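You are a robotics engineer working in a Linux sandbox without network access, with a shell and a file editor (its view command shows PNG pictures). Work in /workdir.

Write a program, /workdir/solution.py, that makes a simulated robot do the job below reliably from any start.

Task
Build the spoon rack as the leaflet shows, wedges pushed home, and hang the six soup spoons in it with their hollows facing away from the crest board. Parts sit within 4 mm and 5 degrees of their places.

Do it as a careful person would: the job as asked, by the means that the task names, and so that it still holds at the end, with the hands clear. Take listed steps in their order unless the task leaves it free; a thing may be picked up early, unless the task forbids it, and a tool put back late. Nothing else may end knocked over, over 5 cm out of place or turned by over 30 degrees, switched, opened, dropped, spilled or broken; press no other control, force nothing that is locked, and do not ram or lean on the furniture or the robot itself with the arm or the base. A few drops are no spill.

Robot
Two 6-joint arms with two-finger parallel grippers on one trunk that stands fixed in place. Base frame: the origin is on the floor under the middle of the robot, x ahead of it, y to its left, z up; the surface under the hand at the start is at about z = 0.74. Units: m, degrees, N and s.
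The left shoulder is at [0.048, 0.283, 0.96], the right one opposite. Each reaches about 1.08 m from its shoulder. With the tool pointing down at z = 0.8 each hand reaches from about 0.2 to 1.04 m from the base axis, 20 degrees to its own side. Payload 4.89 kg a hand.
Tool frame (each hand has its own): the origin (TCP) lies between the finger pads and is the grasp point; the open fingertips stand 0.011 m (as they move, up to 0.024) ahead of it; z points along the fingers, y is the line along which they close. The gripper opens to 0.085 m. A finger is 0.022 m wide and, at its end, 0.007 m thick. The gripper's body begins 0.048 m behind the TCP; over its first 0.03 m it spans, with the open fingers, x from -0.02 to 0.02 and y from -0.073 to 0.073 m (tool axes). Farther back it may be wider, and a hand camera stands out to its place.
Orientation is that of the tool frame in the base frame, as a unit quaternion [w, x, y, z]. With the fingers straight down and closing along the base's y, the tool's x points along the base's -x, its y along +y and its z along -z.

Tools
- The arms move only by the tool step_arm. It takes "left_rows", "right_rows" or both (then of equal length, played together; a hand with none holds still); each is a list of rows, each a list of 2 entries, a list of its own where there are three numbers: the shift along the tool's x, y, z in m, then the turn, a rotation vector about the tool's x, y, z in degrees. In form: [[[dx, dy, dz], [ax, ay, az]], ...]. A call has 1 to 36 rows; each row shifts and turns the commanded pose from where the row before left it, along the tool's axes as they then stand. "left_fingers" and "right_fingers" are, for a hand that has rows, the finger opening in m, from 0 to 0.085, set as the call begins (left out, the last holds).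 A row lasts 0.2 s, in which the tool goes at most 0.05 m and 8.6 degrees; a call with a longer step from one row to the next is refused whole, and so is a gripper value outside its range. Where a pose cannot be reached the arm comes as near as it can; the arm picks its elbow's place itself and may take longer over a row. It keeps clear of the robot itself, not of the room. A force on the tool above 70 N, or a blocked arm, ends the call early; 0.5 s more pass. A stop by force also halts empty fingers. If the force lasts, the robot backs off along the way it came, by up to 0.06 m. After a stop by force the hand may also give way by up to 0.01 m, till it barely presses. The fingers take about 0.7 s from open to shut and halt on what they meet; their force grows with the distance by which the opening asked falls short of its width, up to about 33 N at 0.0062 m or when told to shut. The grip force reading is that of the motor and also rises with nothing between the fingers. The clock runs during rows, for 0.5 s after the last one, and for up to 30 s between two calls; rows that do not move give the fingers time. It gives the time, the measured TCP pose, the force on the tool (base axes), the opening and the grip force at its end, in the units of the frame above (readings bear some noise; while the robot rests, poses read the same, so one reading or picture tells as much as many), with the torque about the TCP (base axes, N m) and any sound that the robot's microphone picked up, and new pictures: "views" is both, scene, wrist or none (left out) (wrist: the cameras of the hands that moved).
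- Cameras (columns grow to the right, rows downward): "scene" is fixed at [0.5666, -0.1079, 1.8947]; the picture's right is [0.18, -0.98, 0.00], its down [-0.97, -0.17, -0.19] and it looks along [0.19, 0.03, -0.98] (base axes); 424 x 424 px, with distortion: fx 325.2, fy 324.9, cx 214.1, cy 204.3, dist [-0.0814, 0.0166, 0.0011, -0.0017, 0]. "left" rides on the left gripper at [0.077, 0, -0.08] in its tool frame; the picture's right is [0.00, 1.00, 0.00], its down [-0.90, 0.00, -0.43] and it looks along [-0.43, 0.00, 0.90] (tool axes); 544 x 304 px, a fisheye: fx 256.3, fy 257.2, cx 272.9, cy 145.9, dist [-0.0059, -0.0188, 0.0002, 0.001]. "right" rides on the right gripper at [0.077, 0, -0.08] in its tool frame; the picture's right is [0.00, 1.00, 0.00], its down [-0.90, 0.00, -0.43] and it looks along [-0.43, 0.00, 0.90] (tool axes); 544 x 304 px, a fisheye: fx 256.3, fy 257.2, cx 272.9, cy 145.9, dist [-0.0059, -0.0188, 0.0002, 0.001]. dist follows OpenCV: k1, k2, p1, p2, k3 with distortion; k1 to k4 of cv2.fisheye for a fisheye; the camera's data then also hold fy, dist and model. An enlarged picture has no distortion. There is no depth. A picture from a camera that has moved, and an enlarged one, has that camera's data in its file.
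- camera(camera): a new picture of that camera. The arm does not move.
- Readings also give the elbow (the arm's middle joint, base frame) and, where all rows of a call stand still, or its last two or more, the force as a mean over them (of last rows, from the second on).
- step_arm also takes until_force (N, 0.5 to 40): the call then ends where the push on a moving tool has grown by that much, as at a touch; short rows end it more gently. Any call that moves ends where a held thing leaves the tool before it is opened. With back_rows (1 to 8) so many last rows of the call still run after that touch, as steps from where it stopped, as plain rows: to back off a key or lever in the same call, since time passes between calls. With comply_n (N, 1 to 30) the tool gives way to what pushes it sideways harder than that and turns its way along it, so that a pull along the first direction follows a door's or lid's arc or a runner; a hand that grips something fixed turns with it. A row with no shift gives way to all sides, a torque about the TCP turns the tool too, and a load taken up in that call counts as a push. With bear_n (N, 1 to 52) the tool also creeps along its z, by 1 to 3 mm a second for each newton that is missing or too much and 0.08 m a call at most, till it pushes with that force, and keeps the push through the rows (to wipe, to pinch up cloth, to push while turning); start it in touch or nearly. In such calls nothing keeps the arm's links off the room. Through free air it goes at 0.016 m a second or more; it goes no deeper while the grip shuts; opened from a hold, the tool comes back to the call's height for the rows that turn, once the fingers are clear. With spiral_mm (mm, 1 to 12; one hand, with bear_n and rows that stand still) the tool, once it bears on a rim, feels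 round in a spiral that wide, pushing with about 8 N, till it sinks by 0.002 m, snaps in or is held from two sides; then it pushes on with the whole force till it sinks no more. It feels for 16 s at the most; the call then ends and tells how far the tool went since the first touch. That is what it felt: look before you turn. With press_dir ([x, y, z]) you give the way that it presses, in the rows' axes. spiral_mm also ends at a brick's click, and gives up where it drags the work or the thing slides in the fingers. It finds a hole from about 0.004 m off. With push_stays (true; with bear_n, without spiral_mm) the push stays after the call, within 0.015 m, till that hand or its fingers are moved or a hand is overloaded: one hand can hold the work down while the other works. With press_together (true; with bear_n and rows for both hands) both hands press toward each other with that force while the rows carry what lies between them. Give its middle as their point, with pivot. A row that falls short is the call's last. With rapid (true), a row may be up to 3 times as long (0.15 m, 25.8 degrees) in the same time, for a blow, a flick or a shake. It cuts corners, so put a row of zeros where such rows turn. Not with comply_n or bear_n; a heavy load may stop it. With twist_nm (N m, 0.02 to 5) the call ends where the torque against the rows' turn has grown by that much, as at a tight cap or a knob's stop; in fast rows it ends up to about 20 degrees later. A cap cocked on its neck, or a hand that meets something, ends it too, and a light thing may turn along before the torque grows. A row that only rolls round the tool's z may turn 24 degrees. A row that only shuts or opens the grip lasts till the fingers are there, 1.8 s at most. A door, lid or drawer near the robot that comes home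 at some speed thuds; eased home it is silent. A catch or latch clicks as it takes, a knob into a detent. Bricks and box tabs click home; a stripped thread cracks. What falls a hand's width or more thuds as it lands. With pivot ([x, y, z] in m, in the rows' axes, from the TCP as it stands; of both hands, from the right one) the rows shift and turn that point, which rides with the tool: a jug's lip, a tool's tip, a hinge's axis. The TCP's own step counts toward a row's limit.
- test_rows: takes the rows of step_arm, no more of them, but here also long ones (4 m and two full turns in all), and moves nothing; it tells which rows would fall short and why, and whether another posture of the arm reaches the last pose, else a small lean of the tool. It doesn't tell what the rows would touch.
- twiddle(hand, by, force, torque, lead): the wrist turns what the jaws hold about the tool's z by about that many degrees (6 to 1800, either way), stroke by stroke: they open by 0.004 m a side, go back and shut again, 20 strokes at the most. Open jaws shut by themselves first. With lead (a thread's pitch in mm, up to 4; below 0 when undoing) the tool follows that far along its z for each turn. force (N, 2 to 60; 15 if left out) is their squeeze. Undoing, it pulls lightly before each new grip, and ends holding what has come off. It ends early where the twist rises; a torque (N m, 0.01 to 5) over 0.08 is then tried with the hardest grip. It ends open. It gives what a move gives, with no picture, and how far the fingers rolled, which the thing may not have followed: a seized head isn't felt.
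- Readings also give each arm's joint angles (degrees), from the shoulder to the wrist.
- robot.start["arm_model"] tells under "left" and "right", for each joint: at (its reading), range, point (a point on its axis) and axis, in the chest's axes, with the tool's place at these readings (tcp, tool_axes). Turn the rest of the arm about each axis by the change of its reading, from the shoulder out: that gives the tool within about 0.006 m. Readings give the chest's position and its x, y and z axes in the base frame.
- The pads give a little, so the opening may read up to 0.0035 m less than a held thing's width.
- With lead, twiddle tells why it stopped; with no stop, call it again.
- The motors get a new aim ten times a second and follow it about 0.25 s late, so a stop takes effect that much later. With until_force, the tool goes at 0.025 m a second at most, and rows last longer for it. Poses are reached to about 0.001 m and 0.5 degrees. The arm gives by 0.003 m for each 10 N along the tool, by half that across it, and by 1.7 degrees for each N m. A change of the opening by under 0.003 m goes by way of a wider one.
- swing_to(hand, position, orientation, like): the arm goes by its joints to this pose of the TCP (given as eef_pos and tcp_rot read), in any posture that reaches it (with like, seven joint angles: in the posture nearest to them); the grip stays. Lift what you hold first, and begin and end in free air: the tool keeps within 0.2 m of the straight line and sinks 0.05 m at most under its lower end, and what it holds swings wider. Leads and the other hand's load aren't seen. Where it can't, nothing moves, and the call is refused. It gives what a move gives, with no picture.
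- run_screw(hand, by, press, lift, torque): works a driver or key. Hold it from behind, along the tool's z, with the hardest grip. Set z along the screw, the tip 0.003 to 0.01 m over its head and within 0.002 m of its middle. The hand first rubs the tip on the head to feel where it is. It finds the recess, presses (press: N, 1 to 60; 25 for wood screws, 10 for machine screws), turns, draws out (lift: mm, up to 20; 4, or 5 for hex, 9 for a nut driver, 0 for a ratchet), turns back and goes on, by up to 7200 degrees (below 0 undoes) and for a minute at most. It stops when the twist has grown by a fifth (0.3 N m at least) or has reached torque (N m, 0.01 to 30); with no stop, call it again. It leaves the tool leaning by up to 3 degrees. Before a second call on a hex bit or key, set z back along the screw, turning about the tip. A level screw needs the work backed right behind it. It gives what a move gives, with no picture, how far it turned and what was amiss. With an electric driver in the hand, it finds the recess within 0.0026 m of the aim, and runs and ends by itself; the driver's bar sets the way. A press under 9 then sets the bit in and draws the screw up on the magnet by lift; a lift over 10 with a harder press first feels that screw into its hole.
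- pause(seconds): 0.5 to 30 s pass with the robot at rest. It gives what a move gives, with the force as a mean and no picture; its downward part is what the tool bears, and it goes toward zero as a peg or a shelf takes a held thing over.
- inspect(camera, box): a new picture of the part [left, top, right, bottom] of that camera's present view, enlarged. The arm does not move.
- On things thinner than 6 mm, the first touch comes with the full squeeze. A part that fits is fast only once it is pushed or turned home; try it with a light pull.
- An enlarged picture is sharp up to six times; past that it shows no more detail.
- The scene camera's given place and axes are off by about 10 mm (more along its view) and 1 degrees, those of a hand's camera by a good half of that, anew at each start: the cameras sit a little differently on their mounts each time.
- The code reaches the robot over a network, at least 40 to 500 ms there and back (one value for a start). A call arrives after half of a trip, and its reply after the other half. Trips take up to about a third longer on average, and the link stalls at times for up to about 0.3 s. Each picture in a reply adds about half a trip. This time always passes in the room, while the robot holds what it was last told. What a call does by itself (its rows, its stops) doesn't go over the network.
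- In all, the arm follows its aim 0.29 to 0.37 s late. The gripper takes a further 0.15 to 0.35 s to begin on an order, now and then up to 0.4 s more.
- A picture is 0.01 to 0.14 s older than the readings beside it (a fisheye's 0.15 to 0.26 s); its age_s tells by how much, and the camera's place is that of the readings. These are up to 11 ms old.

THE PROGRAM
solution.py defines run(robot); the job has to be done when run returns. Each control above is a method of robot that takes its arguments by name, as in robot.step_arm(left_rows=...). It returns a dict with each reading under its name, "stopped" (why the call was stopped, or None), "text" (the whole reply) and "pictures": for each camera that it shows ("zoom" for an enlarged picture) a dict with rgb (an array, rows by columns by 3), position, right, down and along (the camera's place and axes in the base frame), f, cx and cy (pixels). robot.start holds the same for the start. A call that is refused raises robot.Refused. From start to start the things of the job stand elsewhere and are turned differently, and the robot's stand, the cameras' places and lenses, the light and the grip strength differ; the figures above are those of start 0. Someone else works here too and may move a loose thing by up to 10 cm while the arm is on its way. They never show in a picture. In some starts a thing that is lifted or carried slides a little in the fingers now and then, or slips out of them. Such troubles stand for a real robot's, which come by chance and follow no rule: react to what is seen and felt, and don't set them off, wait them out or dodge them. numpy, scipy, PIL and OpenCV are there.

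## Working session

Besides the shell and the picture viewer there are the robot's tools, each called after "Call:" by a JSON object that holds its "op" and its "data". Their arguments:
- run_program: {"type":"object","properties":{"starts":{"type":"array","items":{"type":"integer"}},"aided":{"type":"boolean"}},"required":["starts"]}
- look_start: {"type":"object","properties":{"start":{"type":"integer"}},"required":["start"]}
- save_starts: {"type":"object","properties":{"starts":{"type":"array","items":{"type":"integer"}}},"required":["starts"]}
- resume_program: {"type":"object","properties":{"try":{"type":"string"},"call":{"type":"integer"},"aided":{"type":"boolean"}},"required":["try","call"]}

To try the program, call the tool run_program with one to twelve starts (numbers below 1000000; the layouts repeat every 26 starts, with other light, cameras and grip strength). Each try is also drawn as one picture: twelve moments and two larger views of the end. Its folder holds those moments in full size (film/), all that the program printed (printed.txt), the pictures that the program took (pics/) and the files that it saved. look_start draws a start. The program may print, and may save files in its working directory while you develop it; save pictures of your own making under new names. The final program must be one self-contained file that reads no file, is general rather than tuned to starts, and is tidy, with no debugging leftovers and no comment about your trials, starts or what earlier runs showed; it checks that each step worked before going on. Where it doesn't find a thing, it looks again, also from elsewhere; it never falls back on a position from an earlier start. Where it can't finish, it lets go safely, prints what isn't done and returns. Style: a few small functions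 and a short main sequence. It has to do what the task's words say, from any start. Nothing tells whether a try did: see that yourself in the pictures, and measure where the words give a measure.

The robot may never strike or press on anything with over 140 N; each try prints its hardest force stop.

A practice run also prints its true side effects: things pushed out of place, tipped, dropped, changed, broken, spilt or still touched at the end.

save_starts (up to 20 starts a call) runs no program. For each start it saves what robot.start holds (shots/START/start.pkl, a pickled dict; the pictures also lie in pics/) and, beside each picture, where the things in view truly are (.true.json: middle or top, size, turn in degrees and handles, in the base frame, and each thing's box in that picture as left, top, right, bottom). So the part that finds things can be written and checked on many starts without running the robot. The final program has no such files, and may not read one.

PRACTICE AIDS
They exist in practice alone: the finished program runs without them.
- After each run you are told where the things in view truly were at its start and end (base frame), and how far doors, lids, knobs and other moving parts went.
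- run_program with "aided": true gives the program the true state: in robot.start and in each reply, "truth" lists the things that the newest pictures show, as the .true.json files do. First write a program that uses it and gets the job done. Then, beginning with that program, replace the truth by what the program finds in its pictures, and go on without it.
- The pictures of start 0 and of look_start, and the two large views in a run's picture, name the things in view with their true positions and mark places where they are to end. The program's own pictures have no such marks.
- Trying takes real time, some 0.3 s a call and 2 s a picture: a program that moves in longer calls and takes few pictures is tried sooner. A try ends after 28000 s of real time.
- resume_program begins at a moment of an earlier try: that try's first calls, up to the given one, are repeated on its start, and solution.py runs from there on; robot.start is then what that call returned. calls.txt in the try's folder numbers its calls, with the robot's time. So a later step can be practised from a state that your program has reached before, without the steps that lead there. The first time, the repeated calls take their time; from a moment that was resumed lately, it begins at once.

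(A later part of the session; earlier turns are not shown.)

Call:
{"op": "run_program", "data": {"starts": [196,197,198,199,200,201,202,203,204,205,211,215]}}

```text
start 196: the program ran to its end; ended at 1803 s after 630 calls; force stops 0; side effects: none; picture: runs/033_start196/film.png
truly, at the start (base frame, m): rack foot middle [0.855, -0.113, 0.751], turned -95.0 degrees; rack side middle [0.898, 0.142, 0.852], turned -97.0 degrees; rack side middle [0.908, 0.221, 0.852], turned -97.0 degrees; rack shelf middle [0.643, -0.063, 0.76], turned -97.0 degrees; wedge middle [0.663, 0.135, 0.746], turned 83.0 degrees; wedge middle [0.884, 0.367, 0.746], turned -7.0 degrees; rack shelf middle [0.718, -0.072, 0.76], turned -97.0 degrees; wedge middle [0.756, 0.204, 0.746], turned -44.0 degrees; wedge middle [0.653, 0.388, 0.746], turned -115.0 degrees; crest board middle [0.915, 0.301, 0.791], turned -7.0 degrees; short cherry soup spoon middle [0.776, -0.567, 0.746], turned 156.0 degrees; short cherry soup spoon middle [0.93, -0.412, 0.76], turned -7.0 degrees; short cherry soup spoon middle [0.938, -0.529, 0.751], turned -74.0 degrees; long ash soup spoon middle [0.889, -0.309, 0.76], turned 168.0 degrees; long ash soup spoon middle [0.75, -0.389, 0.76], turned -7.0 degrees; long ash soup spoon middle [0.74, -0.467, 0.76], turned -7.0 degrees
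truly, at the end (base frame, m): rack foot middle [0.853, -0.058, 0.751], turned -83.0 degrees; rack side middle [0.867, -0.157, 0.847], turned -83.0 degrees; rack side middle [0.843, 0.041, 0.847], turned -83.0 degrees; rack shelf middle [0.867, -0.057, 0.906], turned -83.0 degrees; wedge middle [0.825, -0.162, 0.868], turned -83.0 degrees; wedge middle [0.855, 0.042, 0.918], turned 97.0 degrees; rack shelf middle [0.814, -0.063, 0.856], turned -83.0 degrees; wedge middle [0.802, 0.036, 0.868], turned 97.0 degrees; wedge middle [0.879, -0.155, 0.918], turned -84.0 degrees; crest board middle [0.909, -0.051, 0.956], turned -83.0 degrees; short cherry soup spoon middle [0.814, -0.063, 0.86], turned 49.0 degrees; short cherry soup spoon middle [0.821, -0.118, 0.86], turned 22.0 degrees; short cherry soup spoon middle [0.807, -0.009, 0.861], turned 68.0 degrees; long ash soup spoon middle [0.866, -0.057, 0.906], turned -169.0 degrees; long ash soup spoon middle [0.871, -0.112, 0.906], turned 20.0 degrees; long ash soup spoon middle [0.859, -0.002, 0.906], turned 49.0 degrees
the rack is built and the spoons hang in it

start 197: the program ran to its end; ended at 1912 s after 766 calls; force stops 0; side effects: none; picture: runs/033_start197/film.png
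truly, at the start (base frame, m): rack foot middle [0.9, 0.036, 0.751], turned -172.0 degrees; rack side middle [0.852, 0.2, 0.852], turned -91.0 degrees; rack side middle [0.854, 0.28, 0.852], turned -91.0 degrees; rack shelf middle [0.67, 0.137, 0.758], turned 88.0 degrees; wedge middle [0.667, 0.137, 0.746], turned 180.0 degrees; wedge middle [0.741, 0.28, 0.746], turned 126.0 degrees; rack shelf middle [0.72, -0.066, 0.76], turned -93.0 degrees; wedge middle [0.657, 0.453, 0.746], turned -179.0 degrees; crest board middle [0.854, 0.36, 0.791], turned -1.0 degrees; short cherry soup spoon middle [0.848, -0.144, 0.746], turned 72.0 degrees; short cherry soup spoon middle [0.879, -0.3, 0.755], turned 127.0 degrees; short cherry soup spoon middle [0.915, -0.509, 0.746], turned 24.0 degrees; long ash soup spoon middle [0.69, -0.264, 0.76], turned 5.0 degrees; long ash soup spoon middle [0.697, -0.341, 0.76], turned 5.0 degrees; long ash soup spoon middle [0.772, -0.466, 0.746], turned -116.0 degrees; shelf rest middle [0.683, -0.064, 0.747], turned -93.0 degrees
truly, at the end (base frame, m): rack foot middle [0.853, -0.003, 0.751], turned 102.0 degrees; rack side middle [0.876, -0.101, 0.847], turned -78.0 degrees; rack side middle [0.835, 0.095, 0.847], turned -78.0 degrees; rack shelf middle [0.866, 0.0, 0.906], turned 102.0 degrees; wedge middle [0.835, -0.108, 0.868], turned -78.0 degrees; wedge middle [0.887, -0.097, 0.918], turned -78.0 degrees; rack shelf middle [0.813, -0.011, 0.856], turned -78.0 degrees; wedge middle [0.794, 0.086, 0.868], turned 102.0 degrees; wedge middle [0.846, 0.097, 0.918], turned 102.0 degrees; crest board middle [0.908, 0.009, 0.956], turned -78.0 degrees; short cherry soup spoon middle [0.801, 0.042, 0.86], turned -164.0 degrees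; short cherry soup spoon middle [0.824, -0.065, 0.86], turned 111.0 degrees; short cherry soup spoon middle [0.812, -0.012, 0.861], turned 118.0 degrees; long ash soup spoon middle [0.877, -0.054, 0.906], turned -156.0 degrees; long ash soup spoon middle [0.854, 0.053, 0.906], turned 112.0 degrees; long ash soup spoon middle [0.865, 0.0, 0.906], turned 156.0 degrees
the wedge is not where it was; looking again
the short cherry spoon had to be pushed clear; looking again
the rack is built and the spoons hang in it

start 198: the program ran to its end; ended at 2001 s after 732 calls; force stops 0; side effects: none; picture: runs/033_start198/film.png
truly, at the start (base frame, m): rack foot middle [0.596, 0.615, 0.751], turned -34.0 degrees; rack side middle [0.452, 0.763, 0.852], turned -50.0 degrees; rack side middle [0.401, 0.825, 0.852], turned -50.0 degrees; rack shelf middle [0.453, 0.432, 0.76], turned -51.0 degrees; wedge middle [0.291, 0.971, 0.746], turned 101.0 degrees; wedge middle [0.293, 0.613, 0.746], turned -51.0 degrees; rack shelf middle [0.511, 0.486, 0.76], turned -47.0 degrees; wedge middle [0.319, 0.714, 0.746], turned 44.0 degrees; wedge middle [0.124, 0.866, 0.746], turned 21.0 degrees; crest board middle [0.348, 0.885, 0.791], turned 40.0 degrees; short cherry soup spoon middle [0.813, 0.45, 0.76], turned 46.0 degrees; short cherry soup spoon middle [0.87, 0.396, 0.76], turned 46.0 degrees; short cherry soup spoon middle [0.919, 0.309, 0.76], turned -9.0 degrees; long ash soup spoon middle [0.66, 0.358, 0.76], turned 46.0 degrees; long ash soup spoon middle [0.716, 0.303, 0.76], turned 46.0 degrees; long ash soup spoon middle [0.828, 0.162, 0.746], turned -123.0 degrees
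truly, at the end (base frame, m): rack foot middle [0.596, 0.615, 0.751], turned -34.0 degrees; rack side middle [0.68, 0.561, 0.847], turned -34.0 degrees; rack side middle [0.514, 0.672, 0.847], turned -34.0 degrees; rack shelf middle [0.604, 0.626, 0.906], turned -34.0 degrees; wedge middle [0.492, 0.636, 0.868], turned 146.0 degrees; wedge middle [0.521, 0.681, 0.918], turned 147.0 degrees; rack shelf middle [0.574, 0.581, 0.856], turned -34.0 degrees; wedge middle [0.657, 0.526, 0.868], turned -34.0 degrees; wedge middle [0.687, 0.571, 0.918], turned -34.0 degrees; crest board middle [0.627, 0.662, 0.956], turned -34.0 degrees; short cherry soup spoon middle [0.62, 0.55, 0.86], turned 119.0 degrees; short cherry soup spoon middle [0.529, 0.612, 0.86], turned 88.0 degrees; short cherry soup spoon middle [0.574, 0.581, 0.86], turned 67.0 degrees; long ash soup spoon middle [0.649, 0.594, 0.906], turned -122.0 degrees; long ash soup spoon middle [0.558, 0.655, 0.906], turned -152.0 degrees; long ash soup spoon middle [0.603, 0.625, 0.906], turned -145.0 degrees
the wedge has turned in the fingers; looking again
the fingers did not get hold of the short cherry spoon; looking again
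the rack is built and the spoons hang in it

start 199: the program ran to its end; ended at 1569 s after 670 calls; force stops 0; side effects: none; picture: runs/033_start199/film.png
truly, at the start (base frame, m): rack foot middle [0.875, -0.043, 0.751], turned -72.0 degrees; rack side middle [0.912, 0.216, 0.852], turned -111.0 degrees; rack side middle [0.94, 0.291, 0.852], turned -111.0 degrees; rack shelf middle [0.626, -0.036, 0.76], turned -91.0 degrees; wedge middle [0.723, 0.425, 0.746], turned -12.0 degrees; wedge middle [0.744, 0.301, 0.746], turned 59.0 degrees; rack shelf middle [0.701, -0.038, 0.76], turned -91.0 degrees; wedge middle [0.702, 0.147, 0.746], turned 109.0 degrees; wedge middle [0.653, 0.289, 0.746], turned -35.0 degrees; crest board middle [0.968, 0.366, 0.791], turned -21.0 degrees; short cherry soup spoon middle [0.773, -0.486, 0.746], turned -171.0 degrees; short cherry soup spoon middle [0.942, -0.276, 0.76], turned -179.0 degrees; short cherry soup spoon middle [0.901, -0.489, 0.746], turned -78.0 degrees; long ash soup spoon middle [0.687, -0.249, 0.76], turned 5.0 degrees; long ash soup spoon middle [0.693, -0.327, 0.76], turned 5.0 degrees; long ash soup spoon middle [0.7, -0.405, 0.76], turned 5.0 degrees
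truly, at the end (base frame, m): rack foot middle [0.837, -0.001, 0.751], turned -79.0 degrees; rack side middle [0.858, -0.099, 0.847], turned -79.0 degrees; rack side middle [0.821, 0.097, 0.847], turned -79.0 degrees; rack shelf middle [0.851, 0.001, 0.906], turned -79.0 degrees; wedge middle [0.833, 0.098, 0.918], turned 100.0 degrees; wedge middle [0.78, 0.089, 0.868], turned 101.0 degrees; rack shelf middle [0.798, -0.009, 0.856], turned -79.0 degrees; wedge middle [0.816, -0.106, 0.869], turned -79.0 degrees; wedge middle [0.869, -0.097, 0.918], turned -80.0 degrees; crest board middle [0.893, 0.008, 0.956], turned -79.0 degrees; short cherry soup spoon middle [0.798, -0.009, 0.86], turned 25.0 degrees; short cherry soup spoon middle [0.807, -0.064, 0.86], turned 118.0 degrees; short cherry soup spoon middle [0.787, 0.045, 0.861], turned -89.0 degrees; long ash soup spoon middle [0.86, -0.053, 0.906], turned 63.0 degrees; long ash soup spoon middle [0.839, 0.055, 0.906], turned -40.0 degrees; long ash soup spoon middle [0.849, 0.001, 0.906], turned 20.0 degrees
the short cherry spoon is not where it was; looking again
the rack is built and the spoons hang in it

start 200: the program ran to its end; ended at 2281 s after 876 calls; force stops 0; side effects: none; picture: runs/033_start200/film.png
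truly, at the start (base frame, m): rack foot middle [0.843, -0.088, 0.751], turned -94.0 degrees; rack side middle [0.836, 0.178, 0.852], turned -92.0 degrees; rack side middle [0.839, 0.258, 0.852], turned -92.0 degrees; rack shelf middle [0.616, 0.001, 0.758], turned 94.0 degrees; wedge middle [0.745, 0.122, 0.746], turned 102.0 degrees; wedge middle [0.726, 0.292, 0.746], turned 132.0 degrees; rack shelf middle [0.698, -0.1, 0.76], turned -88.0 degrees; wedge middle [0.715, 0.195, 0.746], turned 14.0 degrees; wedge middle [1.003, 0.102, 0.746], turned 41.0 degrees; crest board middle [0.84, 0.338, 0.791], turned -2.0 degrees; short cherry soup spoon middle [0.889, -0.264, 0.76], turned 1.0 degrees; short cherry soup spoon middle [0.906, -0.365, 0.76], turned 6.0 degrees; short cherry soup spoon middle [0.914, -0.443, 0.76], turned 6.0 degrees; long ash soup spoon middle [0.702, -0.293, 0.76], turned 2.0 degrees; long ash soup spoon middle [0.704, -0.371, 0.76], turned 2.0 degrees; long ash soup spoon middle [0.82, -0.539, 0.746], turned -12.0 degrees
truly, at the end (base frame, m): rack foot middle [0.844, -0.089, 0.751], turned -94.0 degrees; rack side middle [0.838, -0.189, 0.847], turned -94.0 degrees; rack side middle [0.854, 0.01, 0.847], turned -94.0 degrees; rack shelf middle [0.858, -0.091, 0.906], turned 86.0 degrees; wedge middle [0.812, 0.012, 0.869], turned 86.0 degrees; wedge middle [0.866, 0.008, 0.918], turned 85.0 degrees; rack shelf middle [0.804, -0.086, 0.856], turned -95.0 degrees; wedge middle [0.85, -0.189, 0.918], turned -94.0 degrees; wedge middle [0.796, -0.186, 0.868], turned -95.0 degrees; crest board middle [0.899, -0.094, 0.956], turned -95.0 degrees; short cherry soup spoon middle [0.799, -0.141, 0.86], turned -170.0 degrees; short cherry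 soup spoon middle [0.803, -0.086, 0.86], turned 136.0 degrees; short cherry soup spoon middle [0.808, -0.031, 0.86], turned -76.0 degrees; long ash soup spoon middle [0.852, -0.145, 0.906], turned -162.0 degrees; long ash soup spoon middle [0.861, -0.036, 0.906], turned 133.0 degrees; long ash soup spoon middle [0.858, -0.091, 0.906], turned 1.0 degrees
the long ash spoon slipped out of the right hand; looking again
the long ash spoon slipped out of the right hand; looking again
the long ash spoon slipped out of the right hand; looking again
no grip brings the long ash spoon nearer to its place; looking again
the long ash spoon had to be pushed clear; looking again
the long ash spoon slipped out of the left hand; looking again
the fingers did not get hold of the long ash spoon; looking again
the long ash spoon slipped out of the left hand; looking again
the rack is built and the spoons hang in it

start 201: the program ran to its end; ended at 2089 s after 803 calls; force stops 0; side effects: none; picture: runs/033_start201/film.png
truly, at the start (base frame, m): rack foot middle [0.871, -0.041, 0.751], turned -95.0 degrees; rack side middle [0.837, 0.18, 0.852], turned -90.0 degrees; rack side middle [0.837, 0.26, 0.852], turned -90.0 degrees; rack shelf middle [0.653, -0.055, 0.76], turned -85.0 degrees; wedge middle [0.668, 0.328, 0.746], turned 76.0 degrees; wedge middle [0.716, 0.444, 0.746], turned -80.0 degrees; rack shelf middle [0.728, -0.049, 0.76], turned -85.0 degrees; wedge middle [0.874, 0.433, 0.746], turned 68.0 degrees; wedge middle [0.999, 0.192, 0.746], turned 85.0 degrees; crest board middle [0.835, 0.34, 0.791], turned 0.0 degrees; short cherry soup spoon middle [0.92, -0.265, 0.76], turned 0.0 degrees; short cherry soup spoon middle [0.921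, -0.343, 0.76], turned 0.0 degrees; short cherry soup spoon middle [0.905, -0.456, 0.757], turned -162.0 degrees; long ash soup spoon middle [0.713, -0.271, 0.76], turned -2.0 degrees; long ash soup spoon middle [0.699, -0.375, 0.76], turned -167.0 degrees; long ash soup spoon middle [0.671, -0.469, 0.746], turned -12.0 degrees
truly, at the end (base frame, m): rack foot middle [0.841, -0.001, 0.751], turned -84.0 degrees; rack side middle [0.854, -0.101, 0.847], turned -84.0 degrees; rack side middle [0.833, 0.098, 0.847], turned -84.0 degrees; rack shelf middle [0.856, 0.0, 0.906], turned -84.0 degrees; wedge middle [0.866, -0.098, 0.918], turned -84.0 degrees; wedge middle [0.813, -0.105, 0.868], turned -83.0 degrees; rack shelf middle [0.801, -0.006, 0.856], turned -84.0 degrees; wedge middle [0.791, 0.093, 0.868], turned 96.0 degrees; wedge middle [0.845, 0.098, 0.918], turned 96.0 degrees; crest board middle [0.897, 0.005, 0.956], turned -84.0 degrees; short cherry soup spoon middle [0.807, -0.061, 0.861], turned -81.0 degrees; short cherry soup spoon middle [0.794, 0.049, 0.86], turned 87.0 degrees; short cherry soup spoon middle [0.801, -0.006, 0.86], turned 120.0 degrees; long ash soup spoon middle [0.859, -0.054, 0.906], turned -60.0 degrees; long ash soup spoon middle [0.849, 0.055, 0.907], turned 66.0 degrees; long ash soup spoon middle [0.856, 0.0, 0.906], turned 57.0 degrees
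the short cherry spoon had to be pushed clear; looking again
the short cherry spoon had to be pushed clear; looking again
the rack is built and the spoons hang in it

start 202: the program ran to its end; ended at 1944 s after 735 calls; force stops 0; side effects: none; picture: runs/033_start202/film.png
truly, at the start (base frame, m): rack foot middle [0.908, -0.041, 0.751], turned -89.0 degrees; rack side middle [0.873, 0.154, 0.852], turned -91.0 degrees; rack side middle [0.875, 0.234, 0.852], turned -91.0 degrees; rack shelf middle [0.684, -0.099, 0.76], turned -95.0 degrees; wedge middle [0.749, 0.108, 0.746], turned 37.0 degrees; wedge middle [0.721, 0.173, 0.746], turned 28.0 degrees; rack shelf middle [0.759, -0.106, 0.76], turned -95.0 degrees; wedge middle [0.684, 0.331, 0.746], turned -127.0 degrees; wedge middle [0.777, 0.398, 0.746], turned -177.0 degrees; crest board middle [0.875, 0.314, 0.791], turned -1.0 degrees; short cherry soup spoon middle [0.847, -0.269, 0.746], turned 103.0 degrees; short cherry soup spoon middle [0.921, -0.387, 0.76], turned -1.0 degrees; short cherry soup spoon middle [0.903, -0.499, 0.752], turned 82.0 degrees; long ash soup spoon middle [0.753, -0.485, 0.76], turned 5.0 degrees; long ash soup spoon middle [0.712, -0.354, 0.76], turned 121.0 degrees; long ash soup spoon middle [0.756, -0.565, 0.746], turned -173.0 degrees
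truly, at the end (base frame, m): rack foot middle [0.886, -0.03, 0.751], turned -86.0 degrees; rack side middle [0.895, -0.129, 0.847], turned -86.0 degrees; rack side middle [0.882, 0.07, 0.847], turned -86.0 degrees; rack shelf middle [0.901, -0.029, 0.906], turned -86.0 degrees; wedge middle [0.894, 0.07, 0.918], turned 94.0 degrees; wedge middle [0.84, 0.067, 0.868], turned 93.0 degrees; rack shelf middle [0.846, -0.032, 0.856], turned -87.0 degrees; wedge middle [0.853, -0.131, 0.868], turned -86.0 degrees; wedge middle [0.907, -0.128, 0.918], turned -87.0 degrees; crest board middle [0.942, -0.027, 0.956], turned -86.0 degrees; short cherry soup spoon middle [0.85, -0.087, 0.86], turned 14.0 degrees; short cherry soup spoon middle [0.842, 0.023, 0.86], turned 136.0 degrees; short cherry soup spoon middle [0.846, -0.032, 0.86], turned 20.0 degrees; long ash soup spoon middle [0.897, 0.026, 0.906], turned 171.0 degrees; long ash soup spoon middle [0.902, -0.084, 0.906], turned 24.0 degrees; long ash soup spoon middle [0.9, -0.029, 0.906], turned -111.0 degrees
the long ash spoon had to be pushed clear; looking again
the rack is built and the spoons hang in it

start 203: the program ran to its end; ended at 2117 s after 808 calls; force stops 0; side effects: none; picture: runs/033_start203/film.png
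truly, at the start (base frame, m): rack foot middle [0.869, -0.016, 0.751], turned -88.0 degrees; rack side middle [0.956, 0.191, 0.852], turned -63.0 degrees; rack side middle [0.92, 0.263, 0.852], turned -63.0 degrees; rack shelf middle [0.643, 0.025, 0.76], turned -96.0 degrees; wedge middle [0.764, 0.225, 0.746], turned 148.0 degrees; wedge middle [0.637, 0.264, 0.746], turned -71.0 degrees; rack shelf middle [0.736, -0.026, 0.76], turned -90.0 degrees; wedge middle [0.725, 0.409, 0.746], turned -1.0 degrees; wedge middle [0.738, 0.155, 0.746], turned 124.0 degrees; crest board middle [0.882, 0.333, 0.791], turned 27.0 degrees; short cherry soup spoon middle [0.884, -0.208, 0.746], turned -168.0 degrees; short cherry soup spoon middle [0.892, -0.349, 0.76], turned 3.0 degrees; short cherry soup spoon middle [0.915, -0.474, 0.754], turned -104.0 degrees; long ash soup spoon middle [0.722, -0.294, 0.76], turned -4.0 degrees; long ash soup spoon middle [0.716, -0.372, 0.76], turned -4.0 degrees; long ash soup spoon middle [0.726, -0.468, 0.76], turned 14.0 degrees
truly, at the end (base frame, m): rack foot middle [0.868, -0.015, 0.751], turned -89.0 degrees; rack side middle [0.872, -0.115, 0.847], turned -89.0 degrees; rack side middle [0.868, 0.085, 0.847], turned -89.0 degrees; rack shelf middle [0.882, -0.015, 0.906], turned -89.0 degrees; wedge middle [0.826, 0.083, 0.868], turned 91.0 degrees; wedge middle [0.884, -0.114, 0.918], turned -89.0 degrees; rack shelf middle [0.828, -0.016, 0.856], turned -89.0 degrees; wedge middle [0.88, 0.084, 0.918], turned 91.0 degrees; wedge middle [0.83, -0.115, 0.869], turned -89.0 degrees; crest board middle [0.924, -0.014, 0.956], turned -89.0 degrees; short cherry soup spoon middle [0.828, -0.016, 0.86], turned -17.0 degrees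; short cherry soup spoon middle [0.83, -0.071, 0.86], turned -13.0 degrees; short cherry soup spoon middle [0.802, -0.097, 0.772], turned 0.0 degrees; long ash soup spoon middle [0.881, -0.07, 0.906], turned 137.0 degrees; long ash soup spoon middle [0.878, 0.04, 0.906], turned 104.0 degrees; long ash soup spoon middle [0.88, -0.015, 0.906], turned 10.0 degrees
the short cherry spoon slipped out of the right hand; looking again
the short cherry spoon is not where it was; looking again
the short cherry spoon is not in its place; looking again
the short cherry spoon had to be pushed clear; looking again
the rack is built and the spoons hang in it

start 204: the program ran to its end; ended at 1579 s after 634 calls; force stops 0; side effects: none; picture: runs/033_start204/film.png
truly, at the start (base frame, m): rack foot middle [0.943, -0.005, 0.751], turned -3.0 degrees; rack side middle [0.862, 0.147, 0.852], turned -121.0 degrees; rack side middle [0.903, 0.215, 0.852], turned -121.0 degrees; rack shelf middle [0.644, -0.074, 0.76], turned -90.0 degrees; wedge middle [0.723, 0.196, 0.746], turned 91.0 degrees; wedge middle [0.63, 0.116, 0.746], turned 5.0 degrees; rack shelf middle [0.736, 0.015, 0.759], turned -85.0 degrees; wedge middle [0.605, 0.057, 0.746], turned 72.0 degrees; wedge middle [0.764, 0.381, 0.746], turned -28.0 degrees; crest board middle [0.942, 0.285, 0.791], turned -31.0 degrees; short cherry soup spoon middle [0.89, -0.312, 0.76], turned 0.0 degrees; short cherry soup spoon middle [0.888, -0.185, 0.746], turned -10.0 degrees; short cherry soup spoon middle [0.9, -0.418, 0.76], turned -27.0 degrees; long ash soup spoon middle [0.699, -0.294, 0.757], turned 4.0 degrees; long ash soup spoon middle [0.717, -0.412, 0.76], turned -4.0 degrees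; long ash soup spoon middle [0.717, -0.548, 0.751], turned 121.0 degrees
truly, at the end (base frame, m): rack foot middle [0.859, -0.052, 0.751], turned 96.0 degrees; rack side middle [0.872, -0.152, 0.847], turned -84.0 degrees; rack side middle [0.851, 0.047, 0.847], turned -84.0 degrees; rack shelf middle [0.874, -0.051, 0.906], turned -84.0 degrees; wedge middle [0.809, 0.042, 0.868], turned 96.0 degrees; wedge middle [0.883, -0.15, 0.918], turned -84.0 degrees; rack shelf middle [0.819, -0.057, 0.856], turned -84.0 degrees; wedge middle [0.83, -0.155, 0.868], turned -84.0 degrees; wedge middle [0.863, 0.048, 0.918], turned 96.0 degrees; crest board middle [0.915, -0.047, 0.956], turned -84.0 degrees; short cherry soup spoon middle [0.814, -0.002, 0.861], turned 67.0 degrees; short cherry soup spoon middle [0.825, -0.111, 0.86], turned -19.0 degrees; short cherry soup spoon middle [0.818, -0.057, 0.86], turned 129.0 degrees; long ash soup spoon middle [0.877, -0.106, 0.906], turned 54.0 degrees; long ash soup spoon middle [0.866, 0.004, 0.906], turned 158.0 degrees; long ash soup spoon middle [0.874, -0.051, 0.906], turned 52.0 degrees
the rack is built and the spoons hang in it

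start 205: the program ran to its end; ended at 2024 s after 727 calls; force stops 0; side effects: none; picture: runs/033_start205/film.png
truly, at the start (base frame, m): rack foot middle [0.917, -0.109, 0.751], turned -74.0 degrees; rack side middle [0.996, 0.132, 0.852], turned -63.0 degrees; rack side middle [0.96, 0.203, 0.852], turned -63.0 degrees; rack shelf middle [0.694, -0.08, 0.76], turned -90.0 degrees; wedge middle [0.799, 0.118, 0.746], turned -155.0 degrees; wedge middle [0.837, 0.444, 0.746], turned -49.0 degrees; rack shelf middle [0.769, -0.08, 0.76], turned -90.0 degrees; wedge middle [0.732, 0.117, 0.746], turned 109.0 degrees; wedge middle [0.736, 0.342, 0.746], turned -113.0 degrees; crest board middle [0.921, 0.273, 0.791], turned 27.0 degrees; short cherry soup spoon middle [0.924, -0.364, 0.76], turned -3.0 degrees; short cherry soup spoon middle [0.758, -0.557, 0.746], turned 0.0 degrees; short cherry soup spoon middle [0.955, -0.558, 0.751], turned 89.0 degrees; long ash soup spoon middle [0.747, -0.303, 0.76], turned -2.0 degrees; long ash soup spoon middle [0.744, -0.381, 0.76], turned -2.0 degrees; long ash soup spoon middle [0.742, -0.459, 0.76], turned -2.0 degrees
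truly, at the end (base frame, m): rack foot middle [0.889, -0.08, 0.751], turned -93.0 degrees; rack side middle [0.885, -0.18, 0.847], turned -93.0 degrees; rack side middle [0.897, 0.02, 0.847], turned -93.0 degrees; rack shelf middle [0.903, -0.081, 0.906], turned -93.0 degrees; wedge middle [0.844, -0.177, 0.868], turned -95.0 degrees; wedge middle [0.908, 0.018, 0.918], turned 86.0 degrees; rack shelf middle [0.849, -0.078, 0.856], turned -93.0 degrees; wedge middle [0.855, 0.021, 0.868], turned 87.0 degrees; wedge middle [0.898, -0.18, 0.918], turned -93.0 degrees; crest board middle [0.945, -0.083, 0.956], turned 87.0 degrees; short cherry soup spoon middle [0.852, -0.023, 0.861], turned 57.0 degrees; short cherry soup spoon middle [0.849, -0.078, 0.86], turned -73.0 degrees; short cherry soup spoon middle [0.847, -0.133, 0.86], turned 59.0 degrees; long ash soup spoon middle [0.899, -0.136, 0.906], turned 103.0 degrees; long ash soup spoon middle [0.904, -0.026, 0.906], turned 105.0 degrees; long ash soup spoon middle [0.902, -0.081, 0.906], turned 150.0 degrees
the wedge had to be pushed clear; looking again
the rack is not where it was; looking again
the rack is not where it was; looking again
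the rack is built and the spoons hang in it

start 211: the program ran to its end; ended at 2092 s after 823 calls; force stops 0; side effects: none; picture: runs/033_start211/film.png
truly, at the start (base frame, m): rack foot middle [0.844, -0.026, 0.751], turned -89.0 degrees; rack side middle [0.813, 0.168, 0.852], turned -105.0 degrees; rack side middle [0.833, 0.245, 0.852], turned -105.0 degrees; rack shelf middle [0.627, -0.044, 0.76], turned 97.0 degrees; wedge middle [0.709, 0.423, 0.746], turned 4.0 degrees; wedge middle [1.065, 0.081, 0.746], turned 69.0 degrees; rack shelf middle [0.714, -0.052, 0.76], turned -94.0 degrees; wedge middle [0.618, 0.263, 0.746], turned -69.0 degrees; wedge middle [0.715, 0.155, 0.746], turned -82.0 degrees; crest board middle [0.851, 0.323, 0.791], turned -15.0 degrees; short cherry soup spoon middle [0.901, -0.198, 0.746], turned 9.0 degrees; short cherry soup spoon middle [0.959, -0.311, 0.746], turned -81.0 degrees; short cherry soup spoon middle [0.729, -0.325, 0.755], turned -9.0 degrees; long ash soup spoon middle [0.676, -0.232, 0.759], turned 0.0 degrees; long ash soup spoon middle [0.818, -0.506, 0.746], turned -164.0 degrees; long ash soup spoon middle [0.708, -0.418, 0.76], turned 0.0 degrees
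truly, at the end (base frame, m): rack foot middle [0.845, -0.074, 0.751], turned -85.0 degrees; rack side middle [0.854, -0.174, 0.847], turned -85.0 degrees; rack side middle [0.839, 0.026, 0.847], turned -86.0 degrees; rack shelf middle [0.805, -0.077, 0.856], turned 94.0 degrees; wedge middle [0.866, -0.172, 0.918], turned -85.0 degrees; wedge middle [0.851, 0.026, 0.918], turned 94.0 degrees; rack shelf middle [0.859, -0.073, 0.906], turned -86.0 degrees; wedge middle [0.797, 0.022, 0.868], turned 94.0 degrees; wedge middle [0.813, -0.176, 0.868], turned -86.0 degrees; crest board middle [0.901, -0.07, 0.956], turned -86.0 degrees; short cherry soup spoon middle [0.799, -0.022, 0.86], turned 117.0 degrees; short cherry soup spoon middle [0.805, -0.077, 0.86], turned 74.0 degrees; short cherry soup spoon middle [0.809, -0.132, 0.861], turned 62.0 degrees; long ash soup spoon middle [0.861, -0.128, 0.906], turned -150.0 degrees; long ash soup spoon middle [0.858, -0.073, 0.906], turned 115.0 degrees; long ash soup spoon middle [0.854, -0.018, 0.906], turned -174.0 degrees
the shelf slipped out of the right hand; looking again
the short cherry spoon slipped out of the right hand; looking again
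the short cherry spoon had to be pushed clear; looking again
the rack is built and the spoons hang in it

start 215: the program ran to its end; ended at 1686 s after 606 calls; force stops 0; side effects: none; picture: runs/033_start215/film.png
truly, at the start (base frame, m): rack foot middle [0.945, -0.023, 0.751], turned -87.0 degrees; rack side middle [0.887, 0.18, 0.852], turned -90.0 degrees; rack side middle [0.887, 0.26, 0.852], turned -90.0 degrees; rack shelf middle [0.689, -0.053, 0.76], turned -94.0 degrees; wedge middle [0.82, 0.049, 0.746], turned -95.0 degrees; wedge middle [1.066, 0.082, 0.746], turned 54.0 degrees; rack shelf middle [0.764, -0.059, 0.76], turned -94.0 degrees; wedge middle [0.773, 0.227, 0.746], turned -76.0 degrees; wedge middle [0.928, 0.412, 0.746], turned -24.0 degrees; crest board middle [0.885, 0.34, 0.791], turned 0.0 degrees; short cherry soup spoon middle [0.926, -0.243, 0.76], turned 1.0 degrees; short cherry soup spoon middle [0.797, -0.52, 0.746], turned 153.0 degrees; short cherry soup spoon middle [0.936, -0.347, 0.76], turned 9.0 degrees; long ash soup spoon middle [0.742, -0.26, 0.76], turned 0.0 degrees; long ash soup spoon middle [0.742, -0.338, 0.76], turned 0.0 degrees; long ash soup spoon middle [0.743, -0.416, 0.76], turned 0.0 degrees
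truly, at the end (base frame, m): rack foot middle [0.89, -0.066, 0.751], turned -88.0 degrees; rack side middle [0.895, -0.165, 0.847], turned -88.0 degrees; rack side middle [0.888, 0.034, 0.847], turned -88.0 degrees; rack shelf middle [0.903, -0.065, 0.906], turned -88.0 degrees; wedge middle [0.846, 0.031, 0.868], turned 92.0 degrees; wedge middle [1.08, 0.071, 0.746], turned 51.0 degrees; rack shelf middle [0.849, -0.067, 0.856], turned -88.0 degrees; wedge middle [0.853, -0.166, 0.869], turned -88.0 degrees; wedge middle [0.907, -0.164, 0.918], turned -87.0 degrees; crest board middle [0.885, 0.34, 0.791], turned 0.0 degrees; short cherry soup spoon middle [0.713, 0.177, 0.746], turned -71.0 degrees; short cherry soup spoon middle [0.797, -0.52, 0.746], turned 153.0 degrees; short cherry soup spoon middle [0.936, -0.347, 0.76], turned 9.0 degrees; long ash soup spoon middle [0.742, -0.26, 0.76], turned 0.0 degrees; long ash soup spoon middle [0.742, -0.338, 0.76], turned 0.0 degrees; long ash soup spoon middle [0.743, -0.416, 0.76], turned 0.0 degrees
the wedge had to be pushed clear; looking again
no grip brings the wedge nearer to its place; looking again
no grip brings the wedge nearer to its place; looking again
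no grip brings the wedge nearer to its place; looking again
no grip brings the wedge nearer to its place; looking again
no grip brings the wedge nearer to its place; looking again
no grip brings the wedge nearer to its place; looking again
no grip brings the wedge nearer to its place; looking again
giving up: no grip brings the wedge nearer to its place
not in place: a wedge, the crest board, a long spoon, a long spoon, a long spoon, a short spoon, a short spoon, a short spoon
```

```bash
cd /workdir; cmp solution.py tmp/solution033.py && echo same; wc -l solution.py; ls runs | tail -14; cat tmp/x1.py; ls runs/033_start203; cat runs/033_start203/printed.txt | tail -30; echo ----; cat runs/033_start215/printed.txt | tail -30
```

```text
same
2072 solution.py
032_start194
032_start195
033_start196
033_start197
033_start198
033_start199
033_start200
033_start201
033_start202
033_start203
033_start204
033_start205
033_start211
033_start215
import sys,glob,cv2,numpy as np
run=sys.argv[1]; k=int(sys.argv[2]); ims=[]
for d in sorted(glob.glob(f'runs/{run}_start*')):
    f=sorted(glob.glob(d+'/pics/*.png'))[-k]; im=cv2.imread(f)[:, 72:472]
    cv2.putText(im,d.split('start')[1],(4,20),0,.7,(0,255,255),2); ims.append(im)
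while len(ims)%4: ims.append(ims[0]*0)
cv2.imwrite('tmp/a.png',np.vstack([np.hstack(ims[i:i+4]) for i in range(0,len(ims),4)]))
calls.txt
film
film.png
pics
printed.txt
solution.py
the short cherry spoon slipped out of the right hand; looking again
the short cherry spoon is not where it was; looking again
the short cherry spoon is not in its place; looking again
the short cherry spoon had to be pushed clear; looking again
the rack is built and the spoons hang in it
----
the wedge had to be pushed clear; looking again
no grip brings the wedge nearer to its place; looking again
no grip brings the wedge nearer to its place; looking again
no grip brings the wedge nearer to its place; looking again
no grip brings the wedge nearer to its place; looking again
no grip brings the wedge nearer to its place; looking again
no grip brings the wedge nearer to its place; looking again
no grip brings the wedge nearer to its place; looking again
giving up: no grip brings the wedge nearer to its place
not in place: a wedge, the crest board, a long spoon, a long spoon, a long spoon, a short spoon, a short spoon, a short spoon
```

View /workdir/runs/033_start203/film.png

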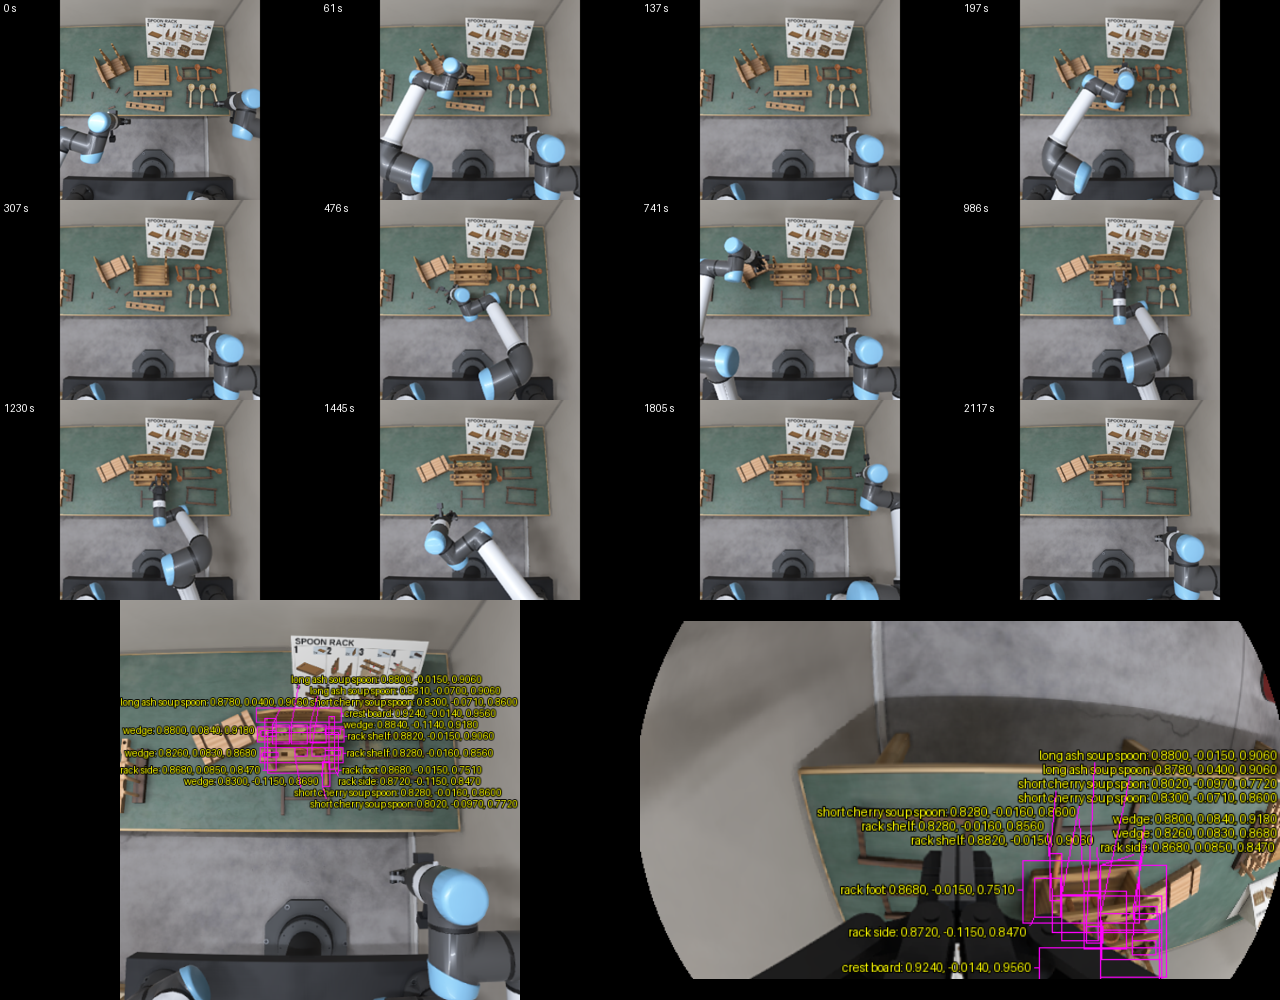

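```bash
cd /workdir; python tmp/x1.py 033 7; for d in runs/033_start*; do echo "== $d"; sort $d/printed.txt | uniq -c; done
```

```text
== runs/033_start196
      1 the rack is built and the spoons hang in it
== runs/033_start197
      1 the rack is built and the spoons hang in it
      1 the short cherry spoon had to be pushed clear; looking again
      1 the wedge is not where it was; looking again
== runs/033_start198
      1 the fingers did not get hold of the short cherry spoon; looking again
      1 the rack is built and the spoons hang in it
      1 the wedge has turned in the fingers; looking again
== runs/033_start199
      1 the rack is built and the spoons hang in it
      1 the short cherry spoon is not where it was; looking again
== runs/033_start200
      1 no grip brings the long ash spoon nearer to its place; looking again
      1 the fingers did not get hold of the long ash spoon; looking again
      1 the long ash spoon had to be pushed clear; looking again
      2 the long ash spoon slipped out of the left hand; looking again
      3 the long ash spoon slipped out of the right hand; looking again
      1 the rack is built and the spoons hang in it
== runs/033_start201
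      1 the rack is built and the spoons hang in it
      2 the short cherry spoon had to be pushed clear; looking again
== runs/033_start202
      1 the long ash spoon had to be pushed clear; looking again
      1 the rack is built and the spoons hang in it
== runs/033_start203
      1 the rack is built and the spoons hang in it
      1 the short cherry spoon had to be pushed clear; looking again
      1 the short cherry spoon is not in its place; looking again
      1 the short cherry spoon is not where it was; looking again
      1 the short cherry spoon slipped out of the right hand; looking again
== runs/033_start204
      1 the rack is built and the spoons hang in it
== runs/033_start205
      1 the rack is built and the spoons hang in it
      2 the rack is not where it was; looking again
      1 the wedge had to be pushed clear; looking again
== runs/033_start211
      1 the rack is built and the spoons hang in it
      1 the shelf slipped out of the right hand; looking again
      1 the short cherry spoon had to be pushed clear; looking again
      1 the short cherry spoon slipped out of the right hand; looking again
== runs/033_start215
      1 giving up: no grip brings the wedge nearer to its place
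      7 no grip brings the wedge nearer to its place; looking again
      1 not in place: a wedge, the crest board, a long spoon, a long spoon, a long spoon, a short spoon, a short spoon, a short spoon
      1 the wedge had to be pushed clear; looking again
```

View /workdir/tmp/a.png

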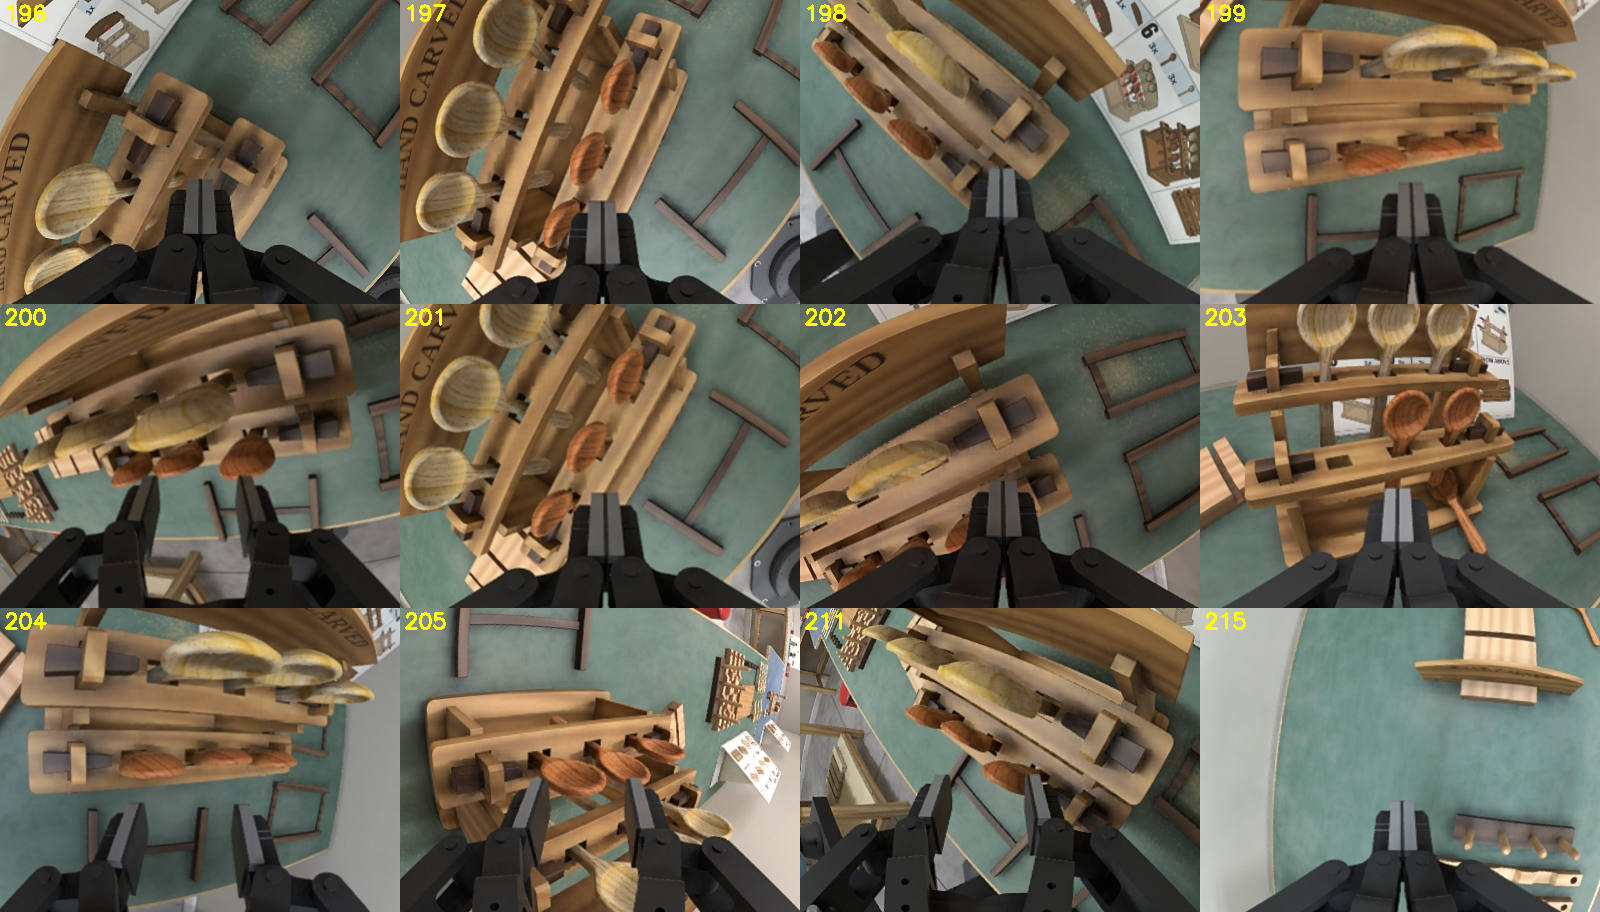

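```bash
cd /workdir; nproc; python - <<'E'
import glob,os,time,collections
R=collections.defaultdict(list)
for d in sorted(glob.glob('runs/0[23]*_start*')):
    fs=glob.glob(d+'/pics/*')+glob.glob(d+'/*.*')
    t=[os.path.getmtime(f) for f in fs]
    if t: R[d[5:8]].append((d.split('start')[1],min(t),max(t),len(glob.glob(d+'/pics/*.png'))))
f=lambda t:time.strftime('%H:%M:%S',time.gmtime(t))
for r,v in R.items():
    print(r,len(v),f(min(x[1] for x in v)),f(max(x[2] for x in v)))
    if r>='031':
        for x in v: print('    ',x[0],f(x[1]),f(x[2]),x[3])
E
ls -l --time-style=full-iso tmp/solution03*.py tmp/solution02*.py 2>/dev/null
```

```text
2
020 12 00:00:00 08:16:42
021 12 00:00:00 13:16:42
022 12 00:00:00 13:59:38
023 12 00:00:00 14:49:53
024 12 00:00:00 15:37:56
029 12 00:00:00 16:58:47
030 12 00:00:00 18:02:50
031 6 00:00:00 19:36:49
     178 00:00:00 19:27:04 176
     179 00:00:00 19:28:02 169
     180 00:00:00 19:32:43 206
     181 00:00:00 19:36:49 227
     183 00:00:00 19:27:05 170
     185 00:00:00 19:35:01 217
032 12 00:00:00 20:29:11
     182 00:00:00 20:21:29 180
     184 00:00:00 20:21:51 170
     186 00:00:00 20:26:37 224
     187 00:00:00 20:18:41 157
     188 00:00:00 20:28:37 243
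     189 00:00:00 20:22:19 225
     190 00:00:00 20:20:40 178
     191 00:00:00 20:20:19 178
     192 00:00:00 20:18:13 276
     193 00:00:00 20:22:29 199
     194 00:00:00 20:29:11 233
     195 00:00:00 20:23:13 190
033 12 00:00:00 21:21:11
     196 00:00:00 21:10:31 174
     197 00:00:00 21:14:54 206
     198 00:00:00 21:13:37 208
     199 00:00:00 21:09:52 181
     200 00:00:00 21:21:11 276
     201 00:00:00 21:16:11 209
     202 00:00:00 21:12:45 196
     203 00:00:00 21:17:54 230
     204 00:00:00 21:08:41 175
     205 00:00:00 21:16:01 212
     211 00:00:00 21:17:27 224
     215 00:00:00 21:11:57 204
-rw-r--r-- 1 agent agent 109676 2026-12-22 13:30:36.530695737 +0000 tmp/solution021.py
-rw-r--r-- 1 agent agent 103282 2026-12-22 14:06:23.172335674 +0000 tmp/solution023.py
-rw-r--r-- 1 agent agent 106437 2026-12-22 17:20:57.603762897 +0000 tmp/solution030.py
-rw-r--r-- 1 agent agent 107989 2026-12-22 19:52:37.229198959 +0000 tmp/solution032.py
-rw-r--r-- 1 agent agent 108788 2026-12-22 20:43:21.426304830 +0000 tmp/solution033.py
```

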